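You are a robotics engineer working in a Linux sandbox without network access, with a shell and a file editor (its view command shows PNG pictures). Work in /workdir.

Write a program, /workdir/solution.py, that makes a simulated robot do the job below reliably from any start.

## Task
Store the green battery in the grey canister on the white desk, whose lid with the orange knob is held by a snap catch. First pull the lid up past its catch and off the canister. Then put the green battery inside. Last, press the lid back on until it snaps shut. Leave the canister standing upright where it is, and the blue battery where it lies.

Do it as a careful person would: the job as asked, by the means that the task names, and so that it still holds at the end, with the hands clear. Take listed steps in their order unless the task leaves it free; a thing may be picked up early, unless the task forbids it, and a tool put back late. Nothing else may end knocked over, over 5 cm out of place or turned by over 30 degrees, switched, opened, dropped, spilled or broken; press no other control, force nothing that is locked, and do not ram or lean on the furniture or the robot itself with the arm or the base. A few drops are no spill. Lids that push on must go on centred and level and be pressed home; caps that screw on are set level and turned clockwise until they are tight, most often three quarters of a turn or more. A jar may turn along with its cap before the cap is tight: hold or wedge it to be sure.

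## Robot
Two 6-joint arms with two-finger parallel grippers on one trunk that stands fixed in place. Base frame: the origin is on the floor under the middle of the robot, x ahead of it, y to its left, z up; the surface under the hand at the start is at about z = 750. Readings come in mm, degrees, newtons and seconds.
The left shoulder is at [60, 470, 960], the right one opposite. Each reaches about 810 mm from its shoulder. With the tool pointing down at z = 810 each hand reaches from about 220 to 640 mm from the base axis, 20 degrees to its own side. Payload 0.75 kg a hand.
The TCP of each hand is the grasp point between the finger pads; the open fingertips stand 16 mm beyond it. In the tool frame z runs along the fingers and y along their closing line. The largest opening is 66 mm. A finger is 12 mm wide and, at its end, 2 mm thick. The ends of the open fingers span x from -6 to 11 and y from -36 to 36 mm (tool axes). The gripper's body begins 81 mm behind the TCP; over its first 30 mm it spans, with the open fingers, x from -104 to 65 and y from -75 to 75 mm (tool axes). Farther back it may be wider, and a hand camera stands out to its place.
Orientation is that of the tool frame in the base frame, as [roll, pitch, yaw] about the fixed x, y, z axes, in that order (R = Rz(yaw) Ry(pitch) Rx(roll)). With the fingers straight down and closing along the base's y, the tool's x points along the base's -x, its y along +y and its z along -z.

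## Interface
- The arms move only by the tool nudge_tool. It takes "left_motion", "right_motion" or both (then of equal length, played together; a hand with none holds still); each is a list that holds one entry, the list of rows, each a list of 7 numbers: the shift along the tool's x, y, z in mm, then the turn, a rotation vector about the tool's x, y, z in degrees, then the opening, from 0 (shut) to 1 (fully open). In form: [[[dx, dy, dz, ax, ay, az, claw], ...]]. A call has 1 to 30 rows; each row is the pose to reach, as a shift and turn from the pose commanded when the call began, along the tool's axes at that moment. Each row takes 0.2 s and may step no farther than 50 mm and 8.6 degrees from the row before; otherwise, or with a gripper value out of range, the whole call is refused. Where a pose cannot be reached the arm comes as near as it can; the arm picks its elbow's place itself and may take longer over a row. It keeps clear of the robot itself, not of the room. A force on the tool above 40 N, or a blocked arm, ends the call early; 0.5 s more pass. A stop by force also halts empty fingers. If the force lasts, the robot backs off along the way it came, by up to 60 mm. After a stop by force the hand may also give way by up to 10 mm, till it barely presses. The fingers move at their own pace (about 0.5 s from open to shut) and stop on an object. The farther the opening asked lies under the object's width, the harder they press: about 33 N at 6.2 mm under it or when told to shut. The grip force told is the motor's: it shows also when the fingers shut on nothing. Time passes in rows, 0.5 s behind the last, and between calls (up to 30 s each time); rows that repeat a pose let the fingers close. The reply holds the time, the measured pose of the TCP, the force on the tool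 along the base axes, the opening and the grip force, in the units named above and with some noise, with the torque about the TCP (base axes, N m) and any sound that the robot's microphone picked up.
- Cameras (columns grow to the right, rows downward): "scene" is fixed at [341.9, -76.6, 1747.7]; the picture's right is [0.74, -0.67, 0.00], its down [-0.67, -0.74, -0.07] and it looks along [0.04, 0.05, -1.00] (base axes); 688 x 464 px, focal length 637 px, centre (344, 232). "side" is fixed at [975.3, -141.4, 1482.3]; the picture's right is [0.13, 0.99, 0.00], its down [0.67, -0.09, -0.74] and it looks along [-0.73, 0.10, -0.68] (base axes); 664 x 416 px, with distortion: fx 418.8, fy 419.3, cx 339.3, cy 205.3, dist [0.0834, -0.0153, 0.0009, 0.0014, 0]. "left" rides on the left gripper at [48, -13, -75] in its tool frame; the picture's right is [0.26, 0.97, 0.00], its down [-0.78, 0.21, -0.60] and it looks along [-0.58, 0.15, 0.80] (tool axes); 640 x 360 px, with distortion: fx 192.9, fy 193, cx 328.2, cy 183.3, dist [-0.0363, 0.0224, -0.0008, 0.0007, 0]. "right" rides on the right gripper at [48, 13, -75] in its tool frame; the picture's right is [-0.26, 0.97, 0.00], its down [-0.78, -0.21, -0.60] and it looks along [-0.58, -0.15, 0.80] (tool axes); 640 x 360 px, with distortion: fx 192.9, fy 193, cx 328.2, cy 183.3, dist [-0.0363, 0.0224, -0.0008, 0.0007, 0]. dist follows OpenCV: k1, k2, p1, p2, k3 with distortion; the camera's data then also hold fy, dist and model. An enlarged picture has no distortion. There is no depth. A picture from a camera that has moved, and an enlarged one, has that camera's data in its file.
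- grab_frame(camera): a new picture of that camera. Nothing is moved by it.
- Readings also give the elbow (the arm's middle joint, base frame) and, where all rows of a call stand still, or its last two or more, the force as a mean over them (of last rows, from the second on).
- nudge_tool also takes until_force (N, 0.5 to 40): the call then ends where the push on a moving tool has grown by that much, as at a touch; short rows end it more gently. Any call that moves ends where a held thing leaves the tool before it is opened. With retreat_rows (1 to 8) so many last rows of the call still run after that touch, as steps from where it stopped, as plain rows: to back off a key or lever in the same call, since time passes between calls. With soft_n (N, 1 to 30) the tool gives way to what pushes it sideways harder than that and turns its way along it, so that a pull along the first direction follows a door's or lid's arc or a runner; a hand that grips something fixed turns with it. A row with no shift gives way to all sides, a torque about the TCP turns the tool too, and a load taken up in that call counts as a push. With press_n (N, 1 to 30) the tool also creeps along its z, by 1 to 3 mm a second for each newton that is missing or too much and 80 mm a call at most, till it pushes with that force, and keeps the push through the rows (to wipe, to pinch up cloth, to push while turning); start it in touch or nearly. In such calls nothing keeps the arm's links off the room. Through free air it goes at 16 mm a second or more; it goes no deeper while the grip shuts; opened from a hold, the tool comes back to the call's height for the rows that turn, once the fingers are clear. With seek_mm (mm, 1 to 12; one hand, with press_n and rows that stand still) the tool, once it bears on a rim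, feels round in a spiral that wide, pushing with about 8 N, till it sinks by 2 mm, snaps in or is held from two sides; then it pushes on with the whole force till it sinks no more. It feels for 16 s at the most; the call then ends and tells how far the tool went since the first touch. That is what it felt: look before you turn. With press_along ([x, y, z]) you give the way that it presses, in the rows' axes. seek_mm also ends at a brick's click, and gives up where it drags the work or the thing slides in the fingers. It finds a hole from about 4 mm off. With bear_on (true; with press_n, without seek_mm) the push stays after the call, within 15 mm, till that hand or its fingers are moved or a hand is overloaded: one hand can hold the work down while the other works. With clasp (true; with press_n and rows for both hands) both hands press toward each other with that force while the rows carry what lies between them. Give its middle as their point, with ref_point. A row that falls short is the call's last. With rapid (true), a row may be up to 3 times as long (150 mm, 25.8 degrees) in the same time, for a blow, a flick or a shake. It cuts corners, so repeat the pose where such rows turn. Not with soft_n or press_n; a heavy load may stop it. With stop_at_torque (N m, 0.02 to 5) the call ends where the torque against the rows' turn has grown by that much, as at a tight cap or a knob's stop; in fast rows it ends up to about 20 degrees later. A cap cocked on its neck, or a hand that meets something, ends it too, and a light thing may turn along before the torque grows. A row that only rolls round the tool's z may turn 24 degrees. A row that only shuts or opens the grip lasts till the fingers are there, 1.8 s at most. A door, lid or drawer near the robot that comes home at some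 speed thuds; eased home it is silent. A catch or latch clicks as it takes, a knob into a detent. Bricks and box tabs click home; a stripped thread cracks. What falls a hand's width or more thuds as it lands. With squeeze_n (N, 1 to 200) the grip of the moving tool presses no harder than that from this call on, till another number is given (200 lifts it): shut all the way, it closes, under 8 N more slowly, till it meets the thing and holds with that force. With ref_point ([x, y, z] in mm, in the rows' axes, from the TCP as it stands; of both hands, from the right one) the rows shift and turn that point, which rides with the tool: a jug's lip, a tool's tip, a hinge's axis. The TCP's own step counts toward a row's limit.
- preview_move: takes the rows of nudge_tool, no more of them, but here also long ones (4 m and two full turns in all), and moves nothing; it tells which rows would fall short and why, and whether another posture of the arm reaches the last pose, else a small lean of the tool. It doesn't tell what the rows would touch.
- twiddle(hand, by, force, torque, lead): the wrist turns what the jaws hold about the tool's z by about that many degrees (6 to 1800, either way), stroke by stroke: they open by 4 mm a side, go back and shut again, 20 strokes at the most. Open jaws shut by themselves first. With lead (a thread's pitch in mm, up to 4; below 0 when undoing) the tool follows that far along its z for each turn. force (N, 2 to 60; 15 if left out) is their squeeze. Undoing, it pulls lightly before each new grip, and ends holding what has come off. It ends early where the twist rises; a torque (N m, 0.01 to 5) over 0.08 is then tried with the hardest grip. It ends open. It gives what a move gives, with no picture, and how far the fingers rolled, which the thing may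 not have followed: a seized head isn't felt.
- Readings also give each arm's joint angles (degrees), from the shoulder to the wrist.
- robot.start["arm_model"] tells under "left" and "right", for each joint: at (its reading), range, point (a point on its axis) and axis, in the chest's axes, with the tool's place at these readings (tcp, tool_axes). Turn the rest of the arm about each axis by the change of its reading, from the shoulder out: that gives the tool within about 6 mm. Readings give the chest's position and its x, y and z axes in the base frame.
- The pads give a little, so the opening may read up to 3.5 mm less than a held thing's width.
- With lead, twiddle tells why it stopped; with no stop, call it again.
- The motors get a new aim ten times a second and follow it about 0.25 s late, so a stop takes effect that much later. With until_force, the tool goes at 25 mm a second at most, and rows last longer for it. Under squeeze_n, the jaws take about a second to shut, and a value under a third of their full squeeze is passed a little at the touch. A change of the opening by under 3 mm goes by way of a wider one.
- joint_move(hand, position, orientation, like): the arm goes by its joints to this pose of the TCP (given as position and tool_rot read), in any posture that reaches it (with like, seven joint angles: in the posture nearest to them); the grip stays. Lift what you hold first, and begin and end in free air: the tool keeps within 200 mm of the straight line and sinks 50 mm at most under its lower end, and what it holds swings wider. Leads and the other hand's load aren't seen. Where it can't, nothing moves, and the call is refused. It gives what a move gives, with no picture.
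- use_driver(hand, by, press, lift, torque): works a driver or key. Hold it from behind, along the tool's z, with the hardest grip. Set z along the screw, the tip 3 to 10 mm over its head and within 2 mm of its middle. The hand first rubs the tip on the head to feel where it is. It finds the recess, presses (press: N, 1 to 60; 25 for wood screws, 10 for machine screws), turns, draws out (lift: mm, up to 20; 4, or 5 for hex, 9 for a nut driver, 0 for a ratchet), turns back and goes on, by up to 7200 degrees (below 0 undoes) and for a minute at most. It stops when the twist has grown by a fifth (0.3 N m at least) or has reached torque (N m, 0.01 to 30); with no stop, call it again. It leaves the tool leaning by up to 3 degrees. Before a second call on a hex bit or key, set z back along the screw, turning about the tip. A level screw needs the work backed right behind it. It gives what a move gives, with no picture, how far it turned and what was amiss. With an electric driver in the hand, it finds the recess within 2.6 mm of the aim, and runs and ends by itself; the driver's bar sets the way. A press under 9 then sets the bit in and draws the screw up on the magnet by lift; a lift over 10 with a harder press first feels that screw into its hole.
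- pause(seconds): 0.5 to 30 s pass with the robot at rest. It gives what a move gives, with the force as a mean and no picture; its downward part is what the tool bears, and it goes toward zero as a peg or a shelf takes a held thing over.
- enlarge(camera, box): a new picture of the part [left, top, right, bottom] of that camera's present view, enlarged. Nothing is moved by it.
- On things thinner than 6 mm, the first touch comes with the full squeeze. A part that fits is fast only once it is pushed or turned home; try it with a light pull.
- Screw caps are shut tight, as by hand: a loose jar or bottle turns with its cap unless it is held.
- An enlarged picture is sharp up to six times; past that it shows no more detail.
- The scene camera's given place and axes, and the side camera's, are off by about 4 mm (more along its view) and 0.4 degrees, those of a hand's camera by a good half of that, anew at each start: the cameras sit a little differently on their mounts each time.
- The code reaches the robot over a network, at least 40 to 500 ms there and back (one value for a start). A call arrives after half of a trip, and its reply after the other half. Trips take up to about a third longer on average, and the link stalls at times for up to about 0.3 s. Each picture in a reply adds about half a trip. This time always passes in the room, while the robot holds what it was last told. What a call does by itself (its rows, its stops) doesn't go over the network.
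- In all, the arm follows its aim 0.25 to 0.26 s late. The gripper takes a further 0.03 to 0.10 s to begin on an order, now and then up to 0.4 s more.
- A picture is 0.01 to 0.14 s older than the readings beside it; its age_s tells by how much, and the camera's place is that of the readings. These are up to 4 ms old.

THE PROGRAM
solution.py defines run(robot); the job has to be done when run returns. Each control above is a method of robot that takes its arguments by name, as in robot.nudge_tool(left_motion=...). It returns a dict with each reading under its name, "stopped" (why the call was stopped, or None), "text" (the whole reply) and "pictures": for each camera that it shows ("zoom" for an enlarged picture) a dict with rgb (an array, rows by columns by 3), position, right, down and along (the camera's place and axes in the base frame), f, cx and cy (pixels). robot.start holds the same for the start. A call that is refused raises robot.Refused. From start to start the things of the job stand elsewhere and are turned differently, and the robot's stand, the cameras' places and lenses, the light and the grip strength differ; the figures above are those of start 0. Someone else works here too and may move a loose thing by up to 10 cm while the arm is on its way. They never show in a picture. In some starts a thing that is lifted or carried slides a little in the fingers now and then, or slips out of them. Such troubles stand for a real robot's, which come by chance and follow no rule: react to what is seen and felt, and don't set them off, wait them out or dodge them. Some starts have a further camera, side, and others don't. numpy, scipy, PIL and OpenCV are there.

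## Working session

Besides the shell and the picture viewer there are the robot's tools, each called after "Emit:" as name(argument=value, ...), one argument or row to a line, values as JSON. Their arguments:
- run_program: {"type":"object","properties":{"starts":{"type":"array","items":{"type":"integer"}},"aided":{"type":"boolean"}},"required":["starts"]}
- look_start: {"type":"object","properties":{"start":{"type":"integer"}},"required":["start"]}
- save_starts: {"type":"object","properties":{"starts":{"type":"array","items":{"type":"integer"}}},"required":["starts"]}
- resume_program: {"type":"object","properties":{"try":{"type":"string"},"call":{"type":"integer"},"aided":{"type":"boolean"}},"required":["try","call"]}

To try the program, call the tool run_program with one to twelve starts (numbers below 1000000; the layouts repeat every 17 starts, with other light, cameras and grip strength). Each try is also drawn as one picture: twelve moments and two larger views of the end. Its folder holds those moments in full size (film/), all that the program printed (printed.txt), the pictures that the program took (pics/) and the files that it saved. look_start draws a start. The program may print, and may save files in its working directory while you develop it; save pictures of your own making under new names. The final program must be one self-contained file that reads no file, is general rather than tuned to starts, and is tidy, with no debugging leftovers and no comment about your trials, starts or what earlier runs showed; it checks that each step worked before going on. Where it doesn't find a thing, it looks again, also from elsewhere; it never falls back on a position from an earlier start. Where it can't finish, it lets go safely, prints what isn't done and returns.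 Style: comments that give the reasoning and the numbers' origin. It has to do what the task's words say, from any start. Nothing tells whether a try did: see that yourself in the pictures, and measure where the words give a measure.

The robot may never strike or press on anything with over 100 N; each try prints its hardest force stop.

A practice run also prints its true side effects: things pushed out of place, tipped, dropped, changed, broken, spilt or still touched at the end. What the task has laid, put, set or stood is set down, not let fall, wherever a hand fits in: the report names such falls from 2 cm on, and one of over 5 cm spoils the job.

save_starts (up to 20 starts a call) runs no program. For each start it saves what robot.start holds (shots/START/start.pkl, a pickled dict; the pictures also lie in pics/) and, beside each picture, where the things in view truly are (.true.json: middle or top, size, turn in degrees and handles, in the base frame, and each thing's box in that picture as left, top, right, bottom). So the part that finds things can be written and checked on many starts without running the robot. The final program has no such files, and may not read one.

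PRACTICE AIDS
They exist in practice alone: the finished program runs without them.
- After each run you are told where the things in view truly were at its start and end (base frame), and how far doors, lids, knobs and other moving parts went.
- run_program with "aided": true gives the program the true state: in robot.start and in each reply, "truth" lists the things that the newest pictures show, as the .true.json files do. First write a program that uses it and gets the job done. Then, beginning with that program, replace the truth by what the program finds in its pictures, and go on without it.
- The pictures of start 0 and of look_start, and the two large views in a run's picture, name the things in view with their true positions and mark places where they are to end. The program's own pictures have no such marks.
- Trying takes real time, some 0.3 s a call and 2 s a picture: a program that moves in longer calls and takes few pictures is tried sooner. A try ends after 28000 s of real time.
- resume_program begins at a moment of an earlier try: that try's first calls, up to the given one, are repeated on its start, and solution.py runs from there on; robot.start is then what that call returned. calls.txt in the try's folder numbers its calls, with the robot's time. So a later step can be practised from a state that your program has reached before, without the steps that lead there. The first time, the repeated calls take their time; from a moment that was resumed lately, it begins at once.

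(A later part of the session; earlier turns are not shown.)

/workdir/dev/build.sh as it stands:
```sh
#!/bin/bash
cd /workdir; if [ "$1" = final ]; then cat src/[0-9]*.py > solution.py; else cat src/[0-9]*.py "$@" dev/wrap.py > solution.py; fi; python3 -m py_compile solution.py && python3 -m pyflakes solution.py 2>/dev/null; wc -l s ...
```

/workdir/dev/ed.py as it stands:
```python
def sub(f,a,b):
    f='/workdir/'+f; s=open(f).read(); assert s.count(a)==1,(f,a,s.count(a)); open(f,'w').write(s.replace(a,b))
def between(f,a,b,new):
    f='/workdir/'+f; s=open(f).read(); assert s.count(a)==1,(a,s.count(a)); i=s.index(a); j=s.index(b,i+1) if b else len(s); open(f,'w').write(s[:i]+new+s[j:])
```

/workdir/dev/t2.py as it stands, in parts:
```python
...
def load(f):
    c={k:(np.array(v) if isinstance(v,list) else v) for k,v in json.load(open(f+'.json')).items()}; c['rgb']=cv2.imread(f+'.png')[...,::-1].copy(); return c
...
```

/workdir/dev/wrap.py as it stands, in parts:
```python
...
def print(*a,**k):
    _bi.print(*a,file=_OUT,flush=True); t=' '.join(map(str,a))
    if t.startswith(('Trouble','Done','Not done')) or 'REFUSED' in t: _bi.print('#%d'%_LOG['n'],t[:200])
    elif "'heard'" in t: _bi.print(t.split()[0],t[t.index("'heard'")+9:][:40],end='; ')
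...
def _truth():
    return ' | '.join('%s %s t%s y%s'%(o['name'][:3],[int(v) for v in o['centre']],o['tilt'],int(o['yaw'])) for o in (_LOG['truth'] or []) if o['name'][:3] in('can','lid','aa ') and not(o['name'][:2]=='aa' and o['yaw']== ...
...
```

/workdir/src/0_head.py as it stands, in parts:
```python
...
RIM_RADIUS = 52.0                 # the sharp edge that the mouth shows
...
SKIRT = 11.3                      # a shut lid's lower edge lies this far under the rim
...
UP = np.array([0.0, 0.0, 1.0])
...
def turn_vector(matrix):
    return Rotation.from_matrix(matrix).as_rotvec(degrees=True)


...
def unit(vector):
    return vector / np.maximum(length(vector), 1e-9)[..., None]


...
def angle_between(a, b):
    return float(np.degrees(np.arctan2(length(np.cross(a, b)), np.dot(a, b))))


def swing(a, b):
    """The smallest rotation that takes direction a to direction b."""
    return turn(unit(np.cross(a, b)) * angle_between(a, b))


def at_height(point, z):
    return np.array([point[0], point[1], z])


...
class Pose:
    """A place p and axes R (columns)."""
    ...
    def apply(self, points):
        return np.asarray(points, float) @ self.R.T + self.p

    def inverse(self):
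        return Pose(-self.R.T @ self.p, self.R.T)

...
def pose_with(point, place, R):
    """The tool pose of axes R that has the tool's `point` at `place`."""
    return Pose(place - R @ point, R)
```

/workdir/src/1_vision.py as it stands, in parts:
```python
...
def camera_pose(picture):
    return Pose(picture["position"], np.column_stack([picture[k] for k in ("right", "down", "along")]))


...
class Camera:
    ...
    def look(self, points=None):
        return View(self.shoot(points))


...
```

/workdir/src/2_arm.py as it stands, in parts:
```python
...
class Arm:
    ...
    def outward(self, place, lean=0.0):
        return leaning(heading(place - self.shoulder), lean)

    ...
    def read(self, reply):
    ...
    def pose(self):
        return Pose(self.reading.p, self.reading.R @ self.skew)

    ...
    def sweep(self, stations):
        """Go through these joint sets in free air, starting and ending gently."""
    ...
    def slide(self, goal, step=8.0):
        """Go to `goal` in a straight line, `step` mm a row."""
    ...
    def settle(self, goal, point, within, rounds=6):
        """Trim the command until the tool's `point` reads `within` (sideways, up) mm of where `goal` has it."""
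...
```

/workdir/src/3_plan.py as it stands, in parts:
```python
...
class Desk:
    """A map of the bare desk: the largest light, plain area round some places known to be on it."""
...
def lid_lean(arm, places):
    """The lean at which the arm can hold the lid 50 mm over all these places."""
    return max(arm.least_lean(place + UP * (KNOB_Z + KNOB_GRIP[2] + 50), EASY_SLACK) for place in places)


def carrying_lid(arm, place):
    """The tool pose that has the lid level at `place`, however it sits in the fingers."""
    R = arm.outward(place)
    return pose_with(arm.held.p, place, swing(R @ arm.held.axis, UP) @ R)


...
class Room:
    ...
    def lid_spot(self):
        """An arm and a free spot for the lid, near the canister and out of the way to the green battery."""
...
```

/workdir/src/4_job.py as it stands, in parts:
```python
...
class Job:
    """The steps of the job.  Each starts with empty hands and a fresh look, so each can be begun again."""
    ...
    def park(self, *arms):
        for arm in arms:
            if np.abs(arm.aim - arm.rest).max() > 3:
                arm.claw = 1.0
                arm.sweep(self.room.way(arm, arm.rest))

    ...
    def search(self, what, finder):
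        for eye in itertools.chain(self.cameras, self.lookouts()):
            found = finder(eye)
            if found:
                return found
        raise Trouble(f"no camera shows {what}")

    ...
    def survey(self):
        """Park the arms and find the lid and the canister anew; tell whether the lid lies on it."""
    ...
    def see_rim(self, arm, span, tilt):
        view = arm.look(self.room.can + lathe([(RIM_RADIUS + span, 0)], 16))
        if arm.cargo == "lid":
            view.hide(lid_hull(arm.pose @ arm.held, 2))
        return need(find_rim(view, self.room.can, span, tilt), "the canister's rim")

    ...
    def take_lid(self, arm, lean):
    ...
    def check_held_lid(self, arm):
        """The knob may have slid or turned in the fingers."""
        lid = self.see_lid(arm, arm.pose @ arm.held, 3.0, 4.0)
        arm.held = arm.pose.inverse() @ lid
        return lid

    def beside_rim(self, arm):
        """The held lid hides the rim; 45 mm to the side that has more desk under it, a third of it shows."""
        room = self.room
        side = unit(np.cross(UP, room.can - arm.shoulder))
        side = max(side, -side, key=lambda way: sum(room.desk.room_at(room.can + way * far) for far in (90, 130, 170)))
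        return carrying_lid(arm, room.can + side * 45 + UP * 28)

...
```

```bash
cd /workdir; cat > /tmp/a.py <<'E'
import pickle,numpy as np,sys
np.set_printoptions(suppress=True,precision=1,linewidth=170)
L=pickle.load(open('runs/012_start2/log.pkl','rb'))
print(L['fits'][-1]['truth'])
for m in L['moves']:
    if 94<=m['n']<=103 or 203<=m['n']<=211: print(m['n'],round(m['t'],1),'aim',m['pa'],'err',m['p']-m['pa'],'F',m['F'],'qc-qm',(m['qc']-m['qm']).round(2).tolist())
E
python3 /tmp/a.py; grep -n "seat_lid" runs/012_start*/trace.txt | awk '{print $1,$5}' | tr '\n' ';' | sed 's/runs\/012_start//g; s/\/trace.txt:[0-9]*//g'
```

```text
[{'name': 'canister', 'centre': [299.0, -2.0, 817.0], 'size': [106.0, 106.0, 135.0], 'yaw': -36.0, 'tilt': 0, 'foot_top_z': [750.0, 885.0]}, {'name': 'aa battery', 'centre': [330.0, -11.0, 761.0], 'size': [50.0, 14.0, 15.0], 'yaw': 65.0, 'tilt': 118, 'foot_top_z': [752.0, 771.0]}, {'name': 'lid', 'centre': [299.0, -2.0, 893.0], 'size': [112.0, 112.0, 44.0], 'yaw': -37.0, 'tilt': 0, 'foot_top_z': [871.0, 915.0], 'handles': [[299.0, -2.0, 910.0]]}, {'name': 'aa battery', 'centre': [246.0, -207.0, 757.0], 'size': [50.0, 14.0, 15.0], 'yaw': -45.0, 'tilt': 0, 'foot_top_z': [750.0, 764.0]}]
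94 159.4 aim [299.9  -1.5 937.2] err [0.5 0.8 0.2] F [3.7 3.6 4.9] qc-qm [0.14, -0.68, 0.32, -0.01, -0.47, -0.12]
96 161.5 aim [300.   -1.5 928.4] err [0.3 1.2 1.2] F [1.9 6.4 5.7] qc-qm [-0.1, -0.56, 0.3, 0.11, -0.38, -0.21]
97 162.5 aim [300.   -1.5 928.4] err [ 0.   0.3 -1.6] F [2.9 6.5 4.9] qc-qm [-0.1, -0.58, -0.02, 0.01, 0.07, -0.16]
98 164.1 aim [300.   -1.5 918.4] err [0.8 1.2 5.9] F [ 9.6 19.1 17.9] qc-qm [-0.01, -0.27, 0.89, -0.07, -0.81, -0.21]
99 165.3 aim [300.   -1.5 913.4] err [ 1.   1.5 10.4] F [ 8.5 18.2 21.6] qc-qm [-0.01, 0.24, 0.85, -0.07, -0.78, -0.2]
100 166.6 aim [300.   -1.5 909.4] err [ 1.   2.2 13.9] F [ 7.6 16.4 22.3] qc-qm [-0.04, 0.49, 1.09, -0.07, -0.97, -0.23]
101 167.6 aim [300.   -1.5 906.4] err [ 1.   2.2 16.8] F [ 8.5 15.8 24.3] qc-qm [-0.04, 0.95, 0.83, -0.07, -0.77, -0.23]
103 171.0 aim [301.6   1.2 943.3] err [-0.8 -1.3 -5.3] F [ 3.2  8.2 -5.3] qc-qm [-0.12, -2.73, -0.78, 0.12, 0.19, 0.08]
203 310.6 aim [299.7   1.1 937.9] err [0.2 0.  0. ] F [-4.  -8.7 -0.1] qc-qm [0.09, -0.42, -0.29, 0.14, -0.04, 0.02]
205 312.5 aim [299.7   1.1 929. ] err [-0.2  0.6  1.5] F [2.8 6.4 5.6] qc-qm [-0.02, -0.39, 0.05, 0.06, -0.34, -0.05]
206 313.6 aim [299.7   1.1 929. ] err [-0.   0.6  0.8] F [2.9 5.3 5.3] qc-qm [-0.08, -0.34, 0.06, 0.01, -0.22, -0.28]
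207 314.6 aim [299.7   1.1 929. ] err [-0.3  0.1 -1.2] F [3.3 6.8 6.5] qc-qm [-0.12, -0.51, 0.1, -0.04, -0.24, -0.09]
208 316.3 aim [299.7   1.1 919. ] err [-0.3  0.3  0.2] F [2.5 4.9 6.2] qc-qm [-0.12, -0.34, 0.07, -0.09, -0.19, 0.05]
209 317.5 aim [299.7   1.1 914. ] err [-0.3  0.1  0.1] F [2.3 4.3 5.6] qc-qm [-0.07, -0.39, 0.13, -0.2, -0.3, 0.09]
210 318.7 aim [299.7   1.1 910. ] err [0.1 0.2 2.1] F [ 4.2  8.5 12.1] qc-qm [-0.04, -0.29, 0.34, -0.21, -0.52, 0.05]
0:#115 False;0:#127 False;0:#137 False;0:#152 False;0:#166 False;0:#177 False;0:#223 False;0:#232 False;0:#245 False;0:#256 False;0:#265 False;0:#275 True;10:#103 True;12:#101 False;12:#111 False;12:#121 False;12:#128 True;13:#105 False;13:#116 False;13:#131 False;13:#139 True;13:#204 False;13:#213 False;13:#223 False;13:#232 False;13:#246 True;14:#109 False;14:#123 False;14:#134 False;14:#196 True;15:#126 False;15:#137 False;15:#148 False;15:#159 False;15:#169 False;15:#179 False;15:#224 False;15:#237 False;15:#252 False;15:#266 False;15:#277 False;15:#289 False;15:#394 True;16:#109 True;2:#103 False;2:#118 False;2:#131 False;2:#146 False;2:#156 False;2:#166 False;2:#211 True;4:#172 False;4:#182 False;4:#196 False;4:#206 False;4:#221 False;4:#236 False;6:#99 True;7:#100 True;9:#100 True;
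```

```bash
cd /workdir; python3 - <<'E'
import sys; sys.path.insert(0,'dev')
from ed import *
sub('src/1_vision.py','''    return Pose(picture["position"], np.column_stack([picture[k] for k in ("right", "down", "along")]))''','''    axes = np.column_stack([picture[k] for k in ("right", "down", "along")])
    return Pose(picture["position"], Rotation.from_matrix(axes).as_matrix())      # the given axes are rounded''')
sub('src/3_plan.py','''def carrying_lid(arm, place):
    """The tool pose that has the lid level at `place`, however it sits in the fingers."""
    R = arm.outward(place)
    return pose_with(arm.held.p, place, swing(R @ arm.held.axis, UP) @ R)''','''def carrying_lid(arm, place, axis=UP):
    """The tool pose that has the lid at `place` with that axis, however it sits in the fingers."""
    R = arm.outward(place)
    return pose_with(arm.held.p, place, swing(UP, axis) @ swing(R @ arm.held.axis, UP) @ R)''')
E
cat > dev/x_hook.py <<'E'
def hook(self, arm, err, u):
    can=self.room.can+err
    def at(offset, dip, tilt):
        t=np.radians(tilt)
        return carrying_lid(arm, can+u*offset+UP*(RIM_RADIUS*np.sin(t)-dip), UP*np.cos(t)+u*np.sin(t))
    def show(name,g):
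        print('   ',name,'err',arm.pose.apply(arm.held.p)-g.apply(arm.held.p),'F',arm.force)
    arm.slide(at(10,-8,10),5)
    self.check_held_lid(arm)
    g=at(10,5,10); arm.slide(g,3); arm.settle(g,arm.held.p,(2,1.2),3); show('down',g)
    g=at(-2.5,5,10); arm.slide(g,2); show('over',g)
    self.check_held_lid(arm)
    g=at(-3,8,6); arm.slide(g,1); show('lev6',g)
    g=at(-3.5,8,2); arm.slide(g,1); show('lev2',g)
    g=at(-2,10,0); arm.slide(g,1.5); show('lev0',g)
    for d in (14,17):
        if self.latched: break
        g=at(0,d,0); arm.slide(g,2); show('press',g)
    lid=self.check_held_lid(arm)
    return lid
def run(robot):
    job=Job(robot); room=job.room
    job.survey()
    room.green = job.search("the green battery", job.spot_cell)
    room.desk = Desk(job.cameras[0].look(), [room.can, room.green.p])
    arm,spot=room.lid_spot()
    lean=lid_lean(arm,[room.can,spot])
    job.take_lid(arm,lean)
    room.can = arm.pose.apply(arm.held.p) + UP * SKIRT
    _bi.print(arm.side,'lean',lean)
    inward=unit(at_height(arm.shoulder-room.can,0)); side=np.cross(UP,inward)
    for name,u in (('in',inward),('side',side)):
      v=np.cross(UP,u)
      for a,b,c in ((0,0,0),(2,0,0),(-3,0,0),(0,3,0),(0,-3,0),(2,2,2),(-2,-2,-2)):
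        arm.slide(carrying_lid(arm,room.can+UP*28),3)
        job.check_held_lid(arm)
        print('TRIAL',name,a,b,c)
        lid=hook(job,arm,u*a+v*b+UP*c,u)
        _bi.print('\n',name,a,b,c,'->',job.latched,lid.p-room.can,round(angle_between(lid.axis,UP),1),_truth())
        if job.latched: room.can=at_height(lid.p,room.can[2])
        else:
            arm.slide(carrying_lid(arm,room.can+UP*28),3); job.check_held_lid(arm)
            arm.slide(job.beside_rim(arm)); room.can=at_height(job.see_rim(arm,16,0.001).p,room.can[2])
E
dev/build.sh dev/x_hook.py
```

```text
1444 solution.py
```

Emit:
run_program(
  starts=[0,2,15],
  aided=true,
)

```text
start 0: the program ran to its end; ended at 313 s after 219 calls; force stops 0; side effects: canister/cap is still touched; picture: runs/013_start0/film.png
truly, at the start (base frame, mm): canister middle [433.0, -62.0, 817.0], turned -67.0 degrees; aa battery middle [592.0, -67.0, 757.0], turned -172.0 degrees; lid middle [433.0, -62.0, 893.0], turned -67.0 degrees; aa battery middle [259.0, -290.0, 757.0], turned -45.0 degrees
truly, at the end (base frame, mm): canister middle [429.0, -33.0, 818.0], turned -61.0 degrees; aa battery middle [592.0, -67.0, 757.0], turned -172.0 degrees; lid middle [429.0, -33.0, 893.0], turned -66.0 degrees; aa battery middle [259.0, -290.0, 757.0], turned -45.0 degrees; jewellery tree middle [798.0, 69.0, 873.0], turned -69.0 degrees
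right lean 10
#19 'pop'}; #29 'snap'}; 
 in 0 0 0 -> True [  0.9   0.4 -10.6] 0.3 can [434, -61, 817] t0 y-66 | aa  [592, -67, 757] t0 y-172 | lid [433, -61, 893] t0 y-67
#31 'pop'}; #43 'snap'}; 
 in 2 0 0 -> True [ -2.2   1.4 -11.1] 0.1 can [432, -60, 818] t0 y-65 | aa  [592, -67, 757] t0 y-172 | lid [432, -60, 893] t0 y-67
#45 'pop'}; #58 'snap'}; 
 in -3 0 0 -> True [  0.8   4.1 -11. ] 0.4 can [433, -56, 817] t0 y-63 | aa  [592, -67, 757] t0 y-172 | lid [433, -56, 893] t0 y-67
#60 'pop'}; #73 'snap'}; 
 in 0 3 0 -> True [  3.1   0.8 -10.8] 0.4 can [436, -55, 818] t0 y-63 | aa  [592, -67, 757] t0 y-172 | lid [436, -55, 893] t0 y-67
#75 'pop'}; #86 'snap'}; 
 in 0 -3 0 -> True [ -1.1   4.8 -11. ] 0.7 can [434, -50, 817] t0 y-62 | aa  [592, -67, 757] t0 y-172 | lid [434, -50, 893] t1 y-67
#88 'pop'}; #100 'snap'}; 
 in 2 2 2 -> True [  0.6  -0.6 -11.2] 0.7 can [435, -51, 818] t0 y-61 | aa  [592, -67, 757] t0 y-172 | lid [435, -51, 893] t1 y-67
#102 'pop'}; #113 'snap'}; 
 in -2 -2 -2 -> True [  0.2   5.2 -11. ] 0.7 can [436, -45, 818] t0 y-60 | aa  [592, -67, 757] t0 y-172 | lid [435, -46, 893] t1 y-67
#115 'pop'}; #127 'snap'}; 
 side 0 0 0 -> True [ -0.5   0.9 -11.4] 0.4 can [435, -45, 817] t0 y-61 | aa  [592, -67, 757] t0 y-172 | lid [435, -45, 893] t0 y-66
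#129 'pop'}; #139 'snap'}; 
 side 2 0 0 -> True [  0.   -0.1 -11.2] 0.4 can [435, -45, 817] t0 y-61 | aa  [592, -67, 757] t0 y-172 | lid [435, -45, 893] t0 y-66
#141 'pop'}; #153 'snap'}; 
 side -3 0 0 -> True [ -2.7   2.6 -11.7] 0.1 can [432, -42, 818] t0 y-60 | aa  [592, -67, 757] t0 y-172 | lid [432, -42, 893] t0 y-66
#155 'pop'}; 
 side 0 3 0 -> False [  1.1   4.8 -10.4] 0.4 can [433, -38, 817] t0 y-61 | aa  [592, -67, 757] t0 y-172 | lid [433, -37, 894] t0 y-66

 side 0 -3 0 -> False [ -4.3  -0.2 -10.3] 0.3 can [429, -37, 817] t0 y-60 | aa  [592, -67, 757] t0 y-172 | lid [429, -37, 894] t0 y-66
#205 'snap'}; 
 side 2 2 2 -> True [  2.7   1.4 -11.2] 0.3 can [433, -34, 818] t0 y-61 | aa  [592, -67, 757] t0 y-172 | lid [433, -34, 893] t0 y-66
#207 'pop'}; #218 'snap'}; 
 side -2 -2 -2 -> True [ -3.7   1.  -11.1] 0.4 can [429, -33, 818] t0 y-61 | aa  [592, -67, 757] t0 y-172 | lid [429, -33, 893] t0 y-66

start 2: the program ran to its end; ended at 327 s after 207 calls; force stops 0; side effects: canister/cap is still touched; picture: runs/013_start2/film.png
truly, at the start (base frame, mm): canister middle [296.0, -7.0, 817.0], turned -35.0 degrees; aa battery middle [587.0, -41.0, 757.0], turned 15.0 degrees; lid middle [296.0, -7.0, 893.0], turned -35.0 degrees; aa battery middle [246.0, -207.0, 757.0], turned -45.0 degrees
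truly, at the end (base frame, mm): canister middle [294.0, 22.0, 817.0], turned -40.0 degrees; aa battery middle [587.0, -41.0, 757.0], turned 15.0 degrees; lid middle [294.0, 22.0, 893.0], turned -34.0 degrees; aa battery middle [246.0, -207.0, 757.0], turned -45.0 degrees
right lean 0
#19 'pop'}; #29 'snap'}; 
 in 0 0 0 -> True [  1.    1.7 -11.7] 0.6 can [296, -5, 818] t0 y-34 | aa  [587, -41, 757] t0 y15 | lid [296, -5, 893] t0 y-35
#31 'pop'}; #41 'snap'}; 
 in 2 0 0 -> True [ -0.2   0.2 -11.4] 0.6 can [295, -5, 818] t0 y-34 | aa  [587, -41, 757] t0 y15 | lid [296, -5, 893] t0 y-35
#43 'pop'}; #53 'snap'}; 
 in -3 0 0 -> True [  2.4   4.5 -11.2] 0.3 can [298, 0, 818] t0 y-34 | aa  [587, -41, 757] t0 y15 | lid [298, 0, 893] t1 y-34
#55 'pop'}; #65 'snap'}; 
 in 0 3 0 -> True [  3.2   0.6 -11.4] 0.7 can [301, 0, 818] t0 y-35 | aa  [587, -41, 757] t0 y15 | lid [301, 0, 893] t0 y-35
#67 'pop'}; #77 'snap'}; 
 in 0 -3 0 -> True [ -1.2   3.6 -11.5] 0.8 can [300, 4, 818] t0 y-33 | aa  [587, -41, 757] t0 y15 | lid [300, 4, 893] t0 y-34
#79 'pop'}; #90 'snap'}; 
 in 2 2 2 -> True [  1.3  -1.3 -11.6] 0.8 can [301, 3, 818] t0 y-34 | aa  [587, -41, 757] t0 y15 | lid [302, 3, 893] t0 y-34
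#92 'pop'}; #102 'snap'}; 
 in -2 -2 -2 -> True [  0.5   4.4 -11.7] 0.7 can [302, 7, 817] t0 y-32 | aa  [587, -41, 757] t0 y15 | lid [302, 7, 893] t0 y-34
#104 'pop'}; #114 'snap'}; 
 side 0 0 0 -> True [ -0.5   1.4 -11.6] 0.5 can [301, 8, 818] t0 y-34 | aa  [587, -41, 757] t0 y15 | lid [301, 9, 893] t0 y-34
#116 'pop'}; #126 'snap'}; 
 side 2 0 0 -> True [  0.4   0.8 -11.5] 0.3 can [302, 9, 818] t0 y-35 | aa  [587, -41, 757] t0 y15 | lid [302, 9, 893] t1 y-34
#128 'pop'}; #141 'snap'}; 
 side -3 0 0 -> True [ -1.7   4.4 -12. ] 0.5 can [300, 14, 818] t0 y-35 | aa  [587, -41, 757] t0 y15 | lid [300, 14, 893] t0 y-34
#143 'pop'}; 
 side 0 3 0 -> False [-1.8  3.4 -4.9] 7.7 can [298, 18, 817] t0 y-37 | aa  [587, -41, 757] t0 y15 | lid [301, 19, 899] t8 y-34
#173 'snap'}; 
 side 0 -3 0 -> True [ -2.6  -1.4 -11.8] 0.5 can [297, 18, 817] t0 y-37 | aa  [587, -41, 757] t0 y15 | lid [297, 18, 893] t0 y-34
#175 'pop'}; 
 side 2 2 2 -> False [-0.6  4.  -7.6] 5.7 can [295, 21, 818] t1 y-38 | aa  [587, -41, 757] t0 y15 | lid [298, 21, 897] t6 y-34
#206 'snap'}; 
 side -2 -2 -2 -> True [ -2.6   1.5 -11.5] 0.7 can [294, 22, 817] t0 y-40 | aa  [587, -41, 757] t0 y15 | lid [294, 22, 893] t1 y-34

start 15: the program crashed; ended at 132 s after 103 calls; force stops 0; side effects: canister/cap is still touched; picture: runs/013_start15/film.png
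truly, at the start (base frame, mm): canister middle [327.0, -106.0, 817.0], turned 113.0 degrees; aa battery middle [452.0, -33.0, 757.0], turned -112.0 degrees; lid middle [327.0, -106.0, 893.0], turned 113.0 degrees; aa battery middle [258.0, -244.0, 757.0], turned -45.0 degrees
truly, at the end (base frame, mm): canister middle [317.0, -122.0, 817.0], turned 107.0 degrees; aa battery middle [452.0, -33.0, 757.0], turned -112.0 degrees; lid middle [361.0, -96.0, 923.0], turned 106.0 degrees; aa battery middle [258.0, -244.0, 757.0], turned -45.0 degrees
left lean 30
#19 'pop'}; #32 'snap'}; 
 in 0 0 0 -> True [ -4.8  -4.2 -10.3] 0.3 can [320, -111, 818] t0 y113 | aa  [452, -33, 757] t0 y-112 | lid [320, -110, 893] t1 y112
#34 'pop'}; #47 'snap'}; 
 in 2 0 0 -> True [-4.2 -1.2 -9.5] 0.3 can [313, -114, 818] t1 y110 | aa  [452, -33, 757] t0 y-112 | lid [313, -113, 894] t2 y111
#49 'pop'}; 
 in -3 0 0 -> False [ 0.2 -7.   3.8] 2.5 can [315, -123, 817] t0 y109 | aa  [452, -33, 757] t0 y-112 | lid [306, -123, 906] t2 y107

 in 0 3 0 -> False [-3.4 -5.7  3.1] 2.6 can [316, -131, 817] t0 y106 | aa  [452, -33, 757] t0 y-112 | lid [301, -125, 906] t2 y105

 in 0 -3 0 -> False [ 4.4 -6.1 -1.4] 6.9 can [316, -131, 817] t0 y107 | aa  [452, -33, 757] t0 y-112 | lid [316, -127, 899] t8 y102
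Traceback (most recent call last):
  File "solution.py", line 1443, in run
    try: _run(_Spy(robot))
         ~~~~^^^^^^^^^^^^^
  File "solution.py", line 1372, in run
    arm.slide(job.beside_rim(arm)); room.can=at_height(job.see_rim(arm,16,0.001).p,room.can[2])
                                                       ~~~~~~~~~~~^^^^^^^^^^^^^^
  File "solution.py", line 1046, in see_rim
    return need(find_rim(view, self.room.can, span, tilt), "the canister's rim")
  File "solution.py", line 951, in need
    raise Trouble(f"the hand camera does not show {what}")
<run_path>.Trouble: the hand camera does not show the canister's rim
```

```bash
cd /workdir/runs; sed -n '/TRIAL/,$p' 013_start15/trace.txt | sed 's/| aa[^|]*//' | cut -c1-220 | head -52; echo; sed -n '/TRIAL/,$p' 013_start2/trace.txt | sed 's/| aa[^|]*//' | cut -c1-220 | head -42
```

```text
TRIAL in 0 0 0
#22 t31 fit lid p [318.9 -94.7 902.9] d [-1.3 -0.1  0.8] axis [-3.9  8.6 56.5] share 0.74 can [324, -104, 817] t0 y113 | lid [314, -96, 913] t11 y111
#26 settle False rounds 3 [1.8 1.1 1.4] -> [-1.7  1.  -2.7] [ 0.1 -0.  -0.1] q [-63.  29.  84. -16.  25.  13.]
    down err [-1.7  1.  -2.7] F [-6.9 15.1 -1.1]
    over err [-1.9  1.1 -3. ] F [-7.3 17.7 -1.4]
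#28 t37 fit lid p [ 321.7 -106.1  894.1] d [-1.3 -0.2  1. ] axis [-4.2  8.4 56.5] share 0.78 can [319, -111, 817] t0 y113 | lid [317, -107, 905] t12 y111
    lev6 err [-2.4  0.2 -2.1] F [-7.6 17.9 -1.3]
    lev2 err [-4.2 -0.7 -1.2] F [-7.4 17.  -1.4]
    lev0 err [-4.  -2.1  1. ] F [-9.5 17.4 -0.8]
#32 nudge_tool {'heard': 'snap'}
    press err [-3.  -4.4  3.2] F [  8.3 -18.5   7.1]
#33 t43 fit lid p [ 319.1 -108.9  881.7] d [-1.8  0.2  0.4] axis [ 0.3  0.  57.3] share 0.76 can [320, -111, 818] t0 y113 | lid [320, -110, 893] t1 y112
#34 nudge_tool {'heard': 'pop'}
#35 t47 fit lid p [ 314.7 -108.5  911.4] d [-1.6  0.1  1. ] axis [ 1.  -1.5 57.3] share 0.70 can [319, -107, 817] t0 y113 | lid [317, -111, 923] t0 y112
TRIAL in 2 0 0
#37 t49 fit lid p [310.2 -98.5 904.2] d [-1.5 -0.3  1. ] axis [-4.   8.1 56.6] share 0.67 can [319, -107, 817] t0 y113 | lid [305, -100, 915] t12 y110
#41 settle False rounds 3 [ 0.2 -2.   4.8] -> [ 0.4  1.7 -2.2] [-0.3 -0.2  0.3] q [-64.  27.  87. -21.  19.  18.]
    down err [ 0.4  1.7 -2.2] F [-5.9  9.8  2.8]
    over err [-1.7  2.9 -4. ] F [-6.6 15.2  0.8]
#43 t55 fit lid p [ 316.2 -104.7  892.6] d [-1.5  1.8  0.6] axis [-4.   6.6 56.8] share 0.62 can [315, -116, 817] t0 y111 | lid [310, -107, 903] t10 y110
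    lev6 err [-0.5  1.2  3. ] F [-8.1 15.   5. ]
    lev2 err [-3.1  0.4  0.3] F [-8.  14.   2.1]
    lev0 err [-3.6  0.   1.2] F [-7.9 14.1  2.5]
#47 nudge_tool {'heard': 'snap'}
    press err [-2.3 -3.2  3.6] F [  6.5 -16.4   8.1]
#48 t61 fit lid p [ 314.9 -110.1  882.6] d [-1.1  0.2  0.9] axis [-0.1  0.3 57.3] share 0.67 can [313, -114, 818] t1 y110 | lid [313, -113, 894] t2 y111
#49 nudge_tool {'heard': 'pop'}
#50 t65 fit lid p [ 308.4 -107.5  907.7] d [-1.3 -0.3  1.1] axis [-0.1  0.5 57.3] share 0.64 can [309, -108, 817] t0 y110 | lid [308, -110, 918] t0 y111
TRIAL in -3 0 0
#52 t66 fit lid p [ 306.9 -102.3  904.2] d [-1.3  0.   0.7] axis [-2.4  6.7 56.9] share 0.71 can [309, -108, 817] t0 y110 | lid [300, -105, 914] t9 y109
#53 settle True rounds 0 [-1.3  1.1  0.6] -> [-1.3  1.1  0.6] [-0.5 -0.1  0.4] q [-63.  27.  89. -37.  15.  34.]
    down err [-1.3  1.1  0.6] F [ 4.9 -8.2  4.4]
    over err [-3.   1.8 -0.8] F [-7.  14.   3.4]
#55 t70 fit lid p [ 313.2 -107.8  895.2] d [-1.1  5.5 -0.1] axis [-2.5  1.6 57.2] share 0.65 can [313, -114, 817] t0 y110 | lid [303, -113, 906] t2 y108
    lev6 err [1.6 1.9 4.6] F [ 2.2 -1.2  8.4]
    lev2 err [-0.9 -0.9  9.7] F [-7.6 13.3  7.9]
    lev0 err [-0.9 -2.7 13.6] F [-7.  13.6  9. ]
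    press err [ 0.2 -5.4 17.3] F [ 2.7 -4.1 13. ]
    press err [ 1.1 -5.7 19.5] F [ 4.2 -5.6 16.3]
#61 t77 fit lid p [ 315.2 -117.1  895.9] d [-2.1  1.4  1.3] axis [-2.2  1.3 57.2] share 0.56 can [315, -123, 817] t0 y109 | lid [306, -123, 906] t2 y107
#63 t81 fit lid p [ 309.4 -108.2  908.2] d [-1.4 -1.2  1.2] axis [-0.6  0.5 57.3] share 0.72 can [313, -118, 817] t0 y109 | lid [304, -114, 917] t1 y107
#65 t83 fit rim p [ 317.2 -109.8  896. ] d [-5.7  1.3  3.9] axis [-0.  -0.  57.3] share 1.00 can [313, -118, 817] t0 y109 | lid [266, -130, 923] t2 y104
#67 t87 fit lid p [ 312.7 -107.9  912.1] d [-1.4 -0.1  1. ] axis [ 0.7 -0.4 57.3] share 0.69 can [313, -118, 817] t0 y109 | lid [308, -113, 921] t2 y108
TRIAL in 0 3 0
#69 t89 fit lid p [307.5 -98.5 900.2] d [-1.4  0.3  1.2] axis [-3.3  7.5 56.7] share 0.70 can [313, -118, 817] t0 y109 | lid [294, -106, 911] t9 y105
#71 settle True rounds 1 [0.9 2.8 1.2] -> [ 0.4  1.7 -1.1] [ 0.1 -0.6 -0.3] q [-62.  27.  94. -89.  15.  87.]
    down err [ 0.4  1.7 -1.1] F [-5.9 11.2  6.1]
    over err [-0.7  2.3 -2.7] F [-6.1 12.1  5.5]
#73 t93 fit lid p [ 312.9 -106.2  894. ] d [-2.   4.8  0.5] axis [-3.7  1.3 57.2] share 0.73 can [316, -125, 817] t0 y106 | lid [299, -117, 906] t3 y105
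    lev6 err [0.5 1.1 2. ] F [-0.3 -0.9  8.1]
    lev2 err [-1.5 -1.1  8.1] F [-6.8 12.1  9.9]
    lev0 err [-1.6 -3.  12.8] F [-7.3 12.3 10.7]

TRIAL in 0 0 0
#22 t36 fit lid p [289.6 -13.2 896.4] d [0.5 0.4 0.2] axis [-4.1 -8.7 56.5] share 0.97 can [295, -8, 817] t0 y-35 | lid [289, -18, 918] t9 y-35
#23 settle True rounds 0 [-0.3  0.1 -0.4] -> [-0.3  0.1 -0.4] [ 0.2  0.2 -0.1] q [63. 27. 77.  1. 68. -0.]
    down err [-0.3  0.1 -0.4] F [-0.3 -0.8  4.2]
    over err [-1.2 -2.1 -2.7] F [-10.2 -20.4  -4.4]
#25 t40 fit lid p [294.8  -4.2 883.7] d [0.4 0.6 0.2] axis [-4.  -8.6 56.5] share 0.95 can [295, -7, 817] t0 y-34 | lid [294, -9, 906] t9 y-35
    lev6 err [-1.  -1.5 -1.9] F [-10.6 -20.8  -4.6]
    lev2 err [-0.8 -1.3 -1.7] F [-12.2 -22.9  -5.2]
    lev0 err [-0.6 -0.8 -0.1] F [-11.8 -23.8  -5. ]
#29 nudge_tool {'heard': 'snap'}
    press err [0.4 1.  2.2] F [11.5 22.5  6. ]
#30 t48 fit lid p [295.5  -3.3 870.4] d [0.6 0.7 0.1] axis [-0.2 -0.6 57.3] share 0.98 can [296, -5, 818] t0 y-34 | lid [296, -5, 893] t0 y-35
#31 nudge_tool {'heard': 'pop'}
#32 t52 fit lid p [295.2  -3.2 907.1] d [0.6 0.8 0.3] axis [ 0.  -0.1 57.3] share 0.99 can [295, -6, 817] t0 y-34 | lid [296, -5, 929] t1 y-34
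TRIAL in 2 0 0
#34 t55 fit lid p [289.6 -14.  895.7] d [ 0.4  0.2 -0.3] axis [-4.2 -8.5 56.5] share 0.99 can [295, -6, 817] t0 y-34 | lid [289, -19, 917] t9 y-35
#35 settle True rounds 0 [-0.1  0.8  0.3] -> [-0.1  0.8  0.3] [ 0.3 -0.1 -0.1] q [63. 27. 77.  1. 68. -0.]
    down err [-0.1  0.8  0.3] F [2.2 3.8 6.3]
    over err [-1.  -1.6 -2.6] F [-11.1 -20.7  -4.9]
#37 t60 fit lid p [295.1  -3.6 883.9] d [0.4 0.9 0.3] axis [-4.4 -8.7 56.5] share 0.98 can [295, -6, 817] t0 y-34 | lid [294, -9, 906] t9 y-35
    lev6 err [-0.9 -0.9 -2.7] F [-10.6 -20.9  -5. ]
    lev2 err [-1.  -1.1 -1.7] F [-11.4 -22.5  -5.3]
    lev0 err [-0.8 -0.7 -0.2] F [-11.5 -23.   -4.3]
#41 nudge_tool {'heard': 'snap'}
    press err [0.3 1.2 2.3] F [10.2 24.2  7. ]
#42 t67 fit lid p [295.3  -3.1 870.7] d [0.4 0.8 0.3] axis [-0.2 -0.6 57.3] share 0.99 can [295, -5, 818] t0 y-34 | lid [296, -5, 893] t0 y-35
#43 nudge_tool {'heard': 'pop'}
#44 t72 fit lid p [294.7  -3.2 907.9] d [0.3 0.8 0.6] axis [ 0.1  0.  57.3] share 0.98 can [295, -6, 817] t0 y-34 | lid [296, -5, 930] t1 y-34
TRIAL in -3 0 0
#46 t74 fit lid p [292.2  -8.7 896.2] d [0.2 0.4 0.2] axis [-4.2 -8.5 56.5] share 0.98 can [295, -6, 817] t0 y-34 | lid [291, -14, 918] t9 y-35
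#47 settle True rounds 0 [-0.  -0.3 -1. ] -> [-0.  -0.3 -1. ] [ 0.   0.1 -0.1] q [63. 28. 75.  1. 69. -1.]
    down err [-0.  -0.3 -1. ] F [2.4 5.7 6.1]
    over err [-0.8 -1.7 -2.8] F [-10.1 -21.   -4.4]
#49 t78 fit lid p [297.2   0.4 883.8] d [0.2 0.3 0.3] axis [-4.3 -8.7 56.5] share 0.96 can [297, -2, 817] t0 y-34 | lid [296, -4, 906] t9 y-35
    lev6 err [-0.8 -1.2 -2.2] F [-10.3 -21.7  -5.2]
    lev2 err [-1.3 -1.5 -2. ] F [-12.6 -24.7  -4.6]
    lev0 err [-0.9 -0.7 -0.2] F [-11.8 -24.5  -4.4]
#53 nudge_tool {'heard': 'snap'}
    press err [0.3 1.1 2.4] F [ 7.  13.2  0.6]
#54 t86 fit lid p [297.7   1.4 870.9] d [0.7 0.7 0.4] axis [ 0.  -0.3 57.3] share 0.98 can [298, 0, 818] t0 y-34 | lid [298, 0, 893] t1 y-34
#55 nudge_tool {'heard': 'pop'}
#56 t91 fit lid p [297.4   1.7 908.6] d [0.6 0.5 0.3] axis [ 0.1 -0.2 57.3] share 0.99 can [297, -1, 817] t0 y-34 | lid [298, 0, 931] t1 y-35
```

```bash
cd /workdir; cat > /tmp/a.py <<'E'
import pickle,numpy as np,sys
exec(open('src/0_head.py').read()); exec(open('src/1_vision.py').read())
np.set_printoptions(suppress=True,precision=2,linewidth=170)
for s in (0,2,4,6,15):
    st=pickle.load(open(f'shots/{s}/start.pkl','rb'))
    for side in ('left','right'):
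        R=Rotation.from_euler('xyz',st[side+'_tool_rot'],degrees=True).as_matrix()
        m=Pose(st[side+'_position'],R).inverse()@camera_pose(st['pictures'][side])
        print(s,side,m.p,turn_vector(m.R), st['pictures'][side]['position'],st['pictures'][side]['right'])
E
python3 /tmp/a.py; ls runs/013_start15/ | head -20; ls runs/013_start15/pics | head; cat runs/013_start15/pics/$(ls runs/013_start15/pics | grep json | sed -n 14p); head -40 runs/013_start15/calls.txt | cut -c1-200
```

```text
0 left [ 46.87 -13.16 -75.22] [-31.06 -24.04  72.32] [ 238.3   41.3 1145.4] [-0.26  0.97  0.01]
0 right [ 48.26  12.64 -74.06] [-25.68 -33.43 100.72] [ 210.5 -117.6 1183.8] [ 0.25  0.97 -0.01]
2 left [ 47.27 -13.43 -74.77] [-31.15 -23.93  72.5 ] [ 218.3  103.7 1146.9] [-0.25  0.97  0.01]
2 right [ 48.19  13.31 -73.51] [-25.66 -33.34 100.81] [ 220.7  -95.5 1144.9] [ 0.25  0.97 -0.01]
4 left [ 46.99 -12.92 -74.89] [-31.13 -23.87  72.48] [ 229.1   77.6 1171.6] [-0.26  0.97  0.01]
4 right [ 48.19  12.41 -73.9 ] [-25.65 -33.25 100.86] [ 219.7  -98.8 1145.5] [ 0.25  0.97 -0.01]
6 left [ 48.57 -11.86 -74.93] [-31.17 -23.98  72.43] [ 232.8  203.4 1225.8] [-0.25  0.97  0.01]
6 right [ 46.99  12.51 -73.31] [-25.69 -33.38 100.8 ] [ 237.4  -44.6 1143.4] [ 0.25  0.97 -0.01]
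15 left [ 48.6  -11.64 -75.03] [-31.05 -24.04  72.34] [ 241.4    8.2 1144.2] [-0.26  0.97  0.01]
15 right [ 46.93  12.26 -73.61] [-25.65 -33.45 100.75] [ 336.9 -298.6 1172. ] [ 0.25  0.97 -0.  ]
calls.txt
film
film.png
fit_006_01_lid.jpg
fit_010_02_fin.jpg
fit_012_03_lid.jpg
fit_014_04_lid.jpg
fit_018_05_lid.jpg
fit_020_06_lid.jpg
fit_022_07_lid.jpg
fit_028_08_lid.jpg
fit_033_09_lid.jpg
fit_035_10_lid.jpg
fit_037_11_lid.jpg
fit_043_12_lid.jpg
fit_048_13_lid.jpg
fit_050_14_lid.jpg
fit_052_15_lid.jpg
fit_055_16_lid.jpg
fit_061_17_lid.jpg
000_left.json
000_left.png
000_right.json
000_right.png
000_scene.json
000_scene.png
000_side.json
000_side.png
006_scene.json
006_scene.png
{"position": [280.4, -28.7, 993.0], "right": [0.7719, 0.5834, -0.2525], "down": [0.414, -0.16, 0.8961], "along": [0.4824, -0.7963, -0.365], "f": 379.4, "cx": 296.9, "cy": 364.7, "age_s": 0.098}1 0.8 s joint_move
2 1.6 s joint_move
3 7.8 s nudge_tool
4 12.5 s nudge_tool
5 12.6 s grab_frame
6 12.8 s enlarge
7 13.1 s grab_frame
8 13.2 s grab_frame
9 20.4 s nudge_tool
10 20.5 s enlarge
11 20.7 s grab_frame
12 20.8 s enlarge
13 22.4 s nudge_tool
14 22.4 s enlarge
15 24.0 s nudge_tool
16 24.7 s nudge_tool
17 25.9 s nudge_tool
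18 26.0 s enlarge
19 29.2 s nudge_tool
20 29.3 s enlarge
21 31.0 s nudge_tool
22 31.0 s enlarge
23 32.8 s nudge_tool
24 33.5 s nudge_tool
25 34.3 s nudge_tool
26 35.0 s nudge_tool
27 37.0 s nudge_tool
28 37.1 s enlarge
29 39.1 s nudge_tool
30 40.9 s nudge_tool
31 42.1 s nudge_tool
32 43.3 s nudge_tool
33 43.4 s enlarge
34 47.1 s nudge_tool
35 47.2 s enlarge
36 48.9 s nudge_tool
37 49.0 s enlarge
38 50.7 s nudge_tool
39 51.4 s nudge_tool
40 52.2 s nudge_tool
```

```bash
cd /workdir; cat > dev/x_mount.py <<'E'
def run(robot):
    job=Job(robot); room=job.room
    np.set_printoptions(precision=2)
    def show(arm,tag):
        r0=arm.reading
        rep=robot.grab_frame(camera=arm.side); c=camera_pose(rep['pictures'][arm.side])
        m=r0.inverse()@c
        rep2=robot.pause(seconds=0.5); arm.read(rep2)
        m2=arm.reading.inverse()@c
        _bi.print(tag,arm.side,'p',r0.p,'mount',m.p,m2.p,turn_vector(m.R),'base diff',r0.R@(m.p-arm.mount.p),arm.joints.round())
        return rep
    for arm in job.arms:
        _bi.print(arm.side,arm.mount.p); rep=show(arm,'start')
    _bi.print(list(rep.keys()),rep['text'][:400])
    job.park(*job.arms)
    for arm in job.arms:
        show(arm,'rest')
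        for q in ([55,0,85,0,97,0],[55,0,85,0,60,0],[55,20,85,0,25,0],[15,20,85,0,25,0],[15,20,65,0,85,0],[15,20,65,0,85,60]):
            arm.sweep([arm.signs*np.array(q,float)]); show(arm,'')
        job.park(arm)
E
dev/build.sh dev/x_mount.py
```

```text
1421 solution.py
```

Emit:
run_program(
  starts=[15,2],
  aided=true,
)

```text
start 15: the program ran to its end; ended at 80 s after 50 calls; force stops 0; side effects: none; picture: runs/014_start15/film.png
truly, at the start (base frame, mm): canister middle [327.0, -106.0, 817.0], turned 113.0 degrees; aa battery middle [452.0, -33.0, 757.0], turned -112.0 degrees; lid middle [327.0, -106.0, 893.0], turned 113.0 degrees; aa battery middle [258.0, -244.0, 757.0], turned -45.0 degrees
truly, at the end (base frame, mm): canister middle [327.0, -106.0, 817.0], turned 113.0 degrees; aa battery middle [452.0, -33.0, 757.0], turned -112.0 degrees; lid middle [327.0, -106.0, 893.0], turned 113.0 degrees; aa battery middle [258.0, -244.0, 757.0], turned -45.0 degrees
truly, parts that move: ctrl key slides from 0 (shut) to 2 (open) mm: -0 at the start, -0 to -0 on the way, -0 at the end; shift key slides from 0 (shut) to 2 (open) mm: -0 at the start, -0 to -0 on the way, -0 at the end; caps key slides from 0 (shut) to 2 (open) mm: -0 at the start, -0 to -0 on the way, -0 at the end; tab key slides from 0 (shut) to 2 (open) mm: -0 at the start, -0 to -0 on the way, -0 at the end; esc key slides from 0 (shut) to 2 (open) mm: -0 at the start, -0 to -0 on the way, -0 at the end; alt key slides from 0 (shut) to 2 (open) mm: -0 at the start, -0 to -0 on the way, -0 at the end; letter a key slides from 0 (shut) to 2 (open) mm: -0 at the start, -0 to -0 on the way, -0 at the end; one key slides from 0 (shut) to 2 (open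) mm: -0 at the start, -0 to -0 on the way, -0 at the end
6.93  12.26 -73.81] [ 47.03  12.26 -73.51] [-25.64 -33.45 100.74] base diff [0.  0.  0.2] [26.  1. 82.  0. 98. 26.]
['stopped', 'text', 'taken', 'truth', 'pictures'] taken
rest left p [ 136.7  259.2 1096.4] mount [ 48.82 -13.2  -74.84] [ 48.44 -12.96 -75.25] [-31.11 -24.02  72.4 ] base diff [-1.54 -0.34 -0.19] [-70. -25. 108.   0.  97.  -0.]
 left p [ 260.2  181.6 1085.6] mount [ 48.95 -12.94 -75.04] [ 49.01 -13.05 -74.92] [-31.15 -24.13  72.36] base diff [-1.27 -0.46  0.02] [-55.  -0.  85.   0.  97.   0.]
 left p [ 333.    82.9 1121.3] mount [ 48.49 -13.14 -75.65] [ 48.62 -13.08 -75.62] [-31.19 -23.98  72.32] base diff [-1.38 -0.64  0.57] [-55.   0.  85.  -0.  60.   0.]
 left p [ 404.8  -22.8 1017.8] mount [ 48.22 -13.26 -75.67] [ 48.18 -13.29 -75.86] [-31.3  -24.02  72.34] base diff [-1.47 -0.72  0.7 ] [-55.  20.  85.  -1.  25.   1.]
 left p [ 643.6  312.7 1015.7] mount [ 48.47 -12.39 -75.8 ] [ 48.31 -12.33 -75.92] [-31.23 -23.96  72.31] base diff [-0.68 -0.59  0.59] [-15.  20.  84.   0.  25.   0.]
 left p [ 536.   343.3 1047.4] mount [ 48.81 -12.16 -75.31] [ 48.73 -12.14 -75.19] [-31.1  -24.01  72.37] base diff [-0.38 -0.44  0.24] [-15.  20.  65.   0.  85.  -0.]
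 left p [ 536.   343.  1050.6] mount [ 47.69 -11.53 -75.27] [ 47.69 -11.53 -75.27] [-31.08 -23.93  72.38] base diff [0.52 0.73 0.3 ] [-15.  20.  65.  -0.  85. -60.]
rest right p [ 138.8 -258.6 1096.8] mount [ 50.08  12.59 -72.84] [ 47.85  11.87 -73.49] [-25.83 -33.35 100.56] base diff [-1.4  -2.84 -0.8 ] [ 70. -26. 108.   0.  97.  -0.]
 right p [ 262.4 -180.8 1085.4] mount [ 47.37  11.93 -73.59] [ 47.64  11.98 -73.38] [-25.54 -33.31 100.72] base diff [ 0.02 -0.56 -0.01] [55.  0. 85. -0. 97. -0.]
 right p [ 332.3  -82.  1121.1] mount [ 48.38  11.86 -73.78] [ 48.65  11.91 -73.78] [-25.68 -33.38 100.75] base diff [-0.4  -1.29 -0.69] [55.  0. 85.  0. 60. -0.]
 right p [ 404.5   22.6 1017. ] mount [ 49.03  11.89 -73.47] [ 49.09  12.02 -73.85] [-25.68 -33.23 100.76] base diff [-0.4  -1.24 -1.69] [55. 20. 85.  0. 26. -1.]
 right p [ 644.1 -313.3 1011.3] mount [ 48.4   12.25 -73.6 ] [ 48.15  12.29 -73.63] [-25.61 -33.37 100.68] base diff [-0.9  -0.27 -1.13] [15. 21. 84. -1. 25.  0.]
 right p [ 538.  -343.8 1040.8] mount [ 47.46  12.23 -73.55] [ 47.38  12.2  -73.44] [-25.55 -33.36 100.73] base diff [-0.48 -0.16 -0.14] [15. 21. 65. -0. 85. -0.]
 right p [ 536.6 -343.8 1043.3] mount [ 47.12  12.78 -73.48] [ 47.22  12.67 -73.2 ] [-25.65 -33.48 100.73] base diff [ 0.24  0.51 -0.08] [15. 21. 65. -0. 85. 60.]

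start 2: the program ran to its end; ended at 92 s after 50 calls; force stops 0; side effects: none; picture: runs/014_start2/film.png
truly, at the start (base frame, mm): canister middle [296.0, -7.0, 817.0], turned -35.0 degrees; aa battery middle [587.0, -41.0, 757.0], turned 15.0 degrees; lid middle [296.0, -7.0, 893.0], turned -35.0 degrees; aa battery middle [246.0, -207.0, 757.0], turned -45.0 degrees
truly, at the end (base frame, mm): canister middle [296.0, -7.0, 817.0], turned -35.0 degrees; aa battery middle [587.0, -41.0, 757.0], turned 15.0 degrees; aa battery middle [246.0, -207.0, 757.0], turned -45.0 degrees; lid middle [296.0, -7.0, 893.0], turned -35.0 degrees
truly, parts that move: ctrl key slides from 0 (shut) to 2 (open) mm: -0 at the start, -0 to -0 on the way, -0 at the end; caps key slides from 0 (shut) to 2 (open) mm: -0 at the start, -0 to -0 on the way, -0 at the end; shift key slides from 0 (shut) to 2 (open) mm: -0 at the start, -0 to -0 on the way, -0 at the end; tab key slides from 0 (shut) to 2 (open) mm: -0 at the start, -0 to -0 on the way, -0 at the end; esc key slides from 0 (shut) to 2 (open) mm: -0 at the start, -0 to -0 on the way, -0 at the end; one key slides from 0 (shut) to 2 (open) mm: -0 at the start, -0 to -0 on the way, -0 at the end; letter q key slides from 0 (shut) to 2 (open) mm: -0 at the start, -0 to -0 on the way, -0 at the end; letter a key slides from 0 (shut) to 2 (open) mm: -0 at the start, -0 to -0 on the way, -0 at the end
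8.19  13.31 -73.61] [ 48.19  13.32 -73.41] [-25.65 -33.31 100.83] base diff [-0.   0.   0.1] [60. 12. 72.  0. 96. 60.]
['stopped', 'text', 'taken', 'truth', 'pictures'] taken
rest left p [ 136.8  258.8 1096.1] mount [ 47.47 -12.47 -74.52] [ 46.46 -12.63 -74.82] [-30.91 -23.91  72.47] base diff [ 0.84  0.51 -0.26] [-70. -25. 108.  -0.  97.   0.]
 left p [ 261.8  182.8 1085.7] mount [ 46.49 -12.92 -75.09] [ 46.73 -12.83 -74.86] [-31.19 -23.99  72.42] base diff [ 0.87 -0.35  0.29] [-55.   0.  85.   0.  97.   0.]
 left p [ 332.6   82.9 1121.4] mount [ 46.35 -12.83 -74.23] [ 46.9  -12.54 -74.58] [-31.22 -24.17  72.42] base diff [ 1.1  -0.53  0.07] [-55.   0.  85.   0.  60.   0.]
 left p [ 406.7  -21.5 1017.9] mount [ 46.98 -12.86 -74.24] [ 47.17 -12.9  -74.45] [-31.01 -24.01  72.44] base diff [ 0.81 -0.15 -0.12] [-55.  20.  85.   0.  25.  -0.]
 left p [ 641.3  314.3 1017.3] mount [ 47.01 -13.13 -74.45] [ 47.26 -13.3  -74.59] [-31.1  -23.94  72.48] base diff [ 0.48  0.18 -0.01] [-15.  20.  85.  -1.  25.   1.]
 left p [ 535.5  343.3 1050.4] mount [ 47.18 -13.19 -75.48] [ 47.53 -13.17 -74.63] [-31.09 -23.91  72.45] base diff [0.03 0.24 0.71] [-15.  20.  65.   0.  85.   0.]
 left p [ 535.8  342.9 1051.3] mount [ 47.71 -13.39 -74.99] [ 47.78 -13.07 -75.25] [-31.24 -23.86  72.27] base diff [-0.38 -0.28  0.17] [-15.  20.  65.   0.  85. -60.]
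rest right p [ 137.2 -259.1 1096.4] mount [ 50.46  13.14 -73.5 ] [ 47.22  12.92 -73.68] [-25.69 -33.24 100.41] base diff [-0.63 -2.19 -0.04] [ 70. -26. 108.  -0.  97.   0.]
 right p [ 260.6 -182.9 1084.9] mount [ 46.42  13.3  -73.89] [ 47.59  13.25 -73.62] [-25.78 -33.34 100.86] base diff [1.02 1.46 0.31] [55.  0. 85. -0. 97. -0.]
 right p [ 331.8  -83.2 1121.1] mount [ 48.1   13.26 -73.9 ] [ 48.67  13.41 -73.83] [-25.76 -33.29 100.86] base diff [-0.04 -0.15  0.37] [55.  0. 85. -0. 60. -0.]
 right p [ 407.1   21.5 1019.2] mount [ 48.68  13.39 -73.75] [ 48.62  13.35 -74.07] [-25.69 -33.4  100.84] base diff [-0.35 -0.37 -0.22] [55. 20. 85. -0. 25.  0.]
 right p [ 641.7 -313.9 1018.3] mount [ 49.08  12.87 -74.28] [ 48.85  13.01 -74.54] [-25.6  -33.42 100.7 ] base diff [-1.01 -0.73 -0.19] [15. 20. 85. -0. 25.  0.]
 right p [ 535.7 -343.2 1049.3] mount [ 48.26  13.22 -74.22] [ 48.3   13.17 -73.95] [-25.52 -33.3  100.84] base diff [-0.16 -0.14  0.69] [15. 20. 65. -0. 85.  0.]
 right p [ 536.  -343.3 1050.3] mount [ 48.36  12.74 -73.62] [ 48.4   12.73 -73.93] [-25.54 -33.39 100.81] base diff [-0.54 -0.29  0.01] [15. 20. 65. -0. 85. 60.]
```

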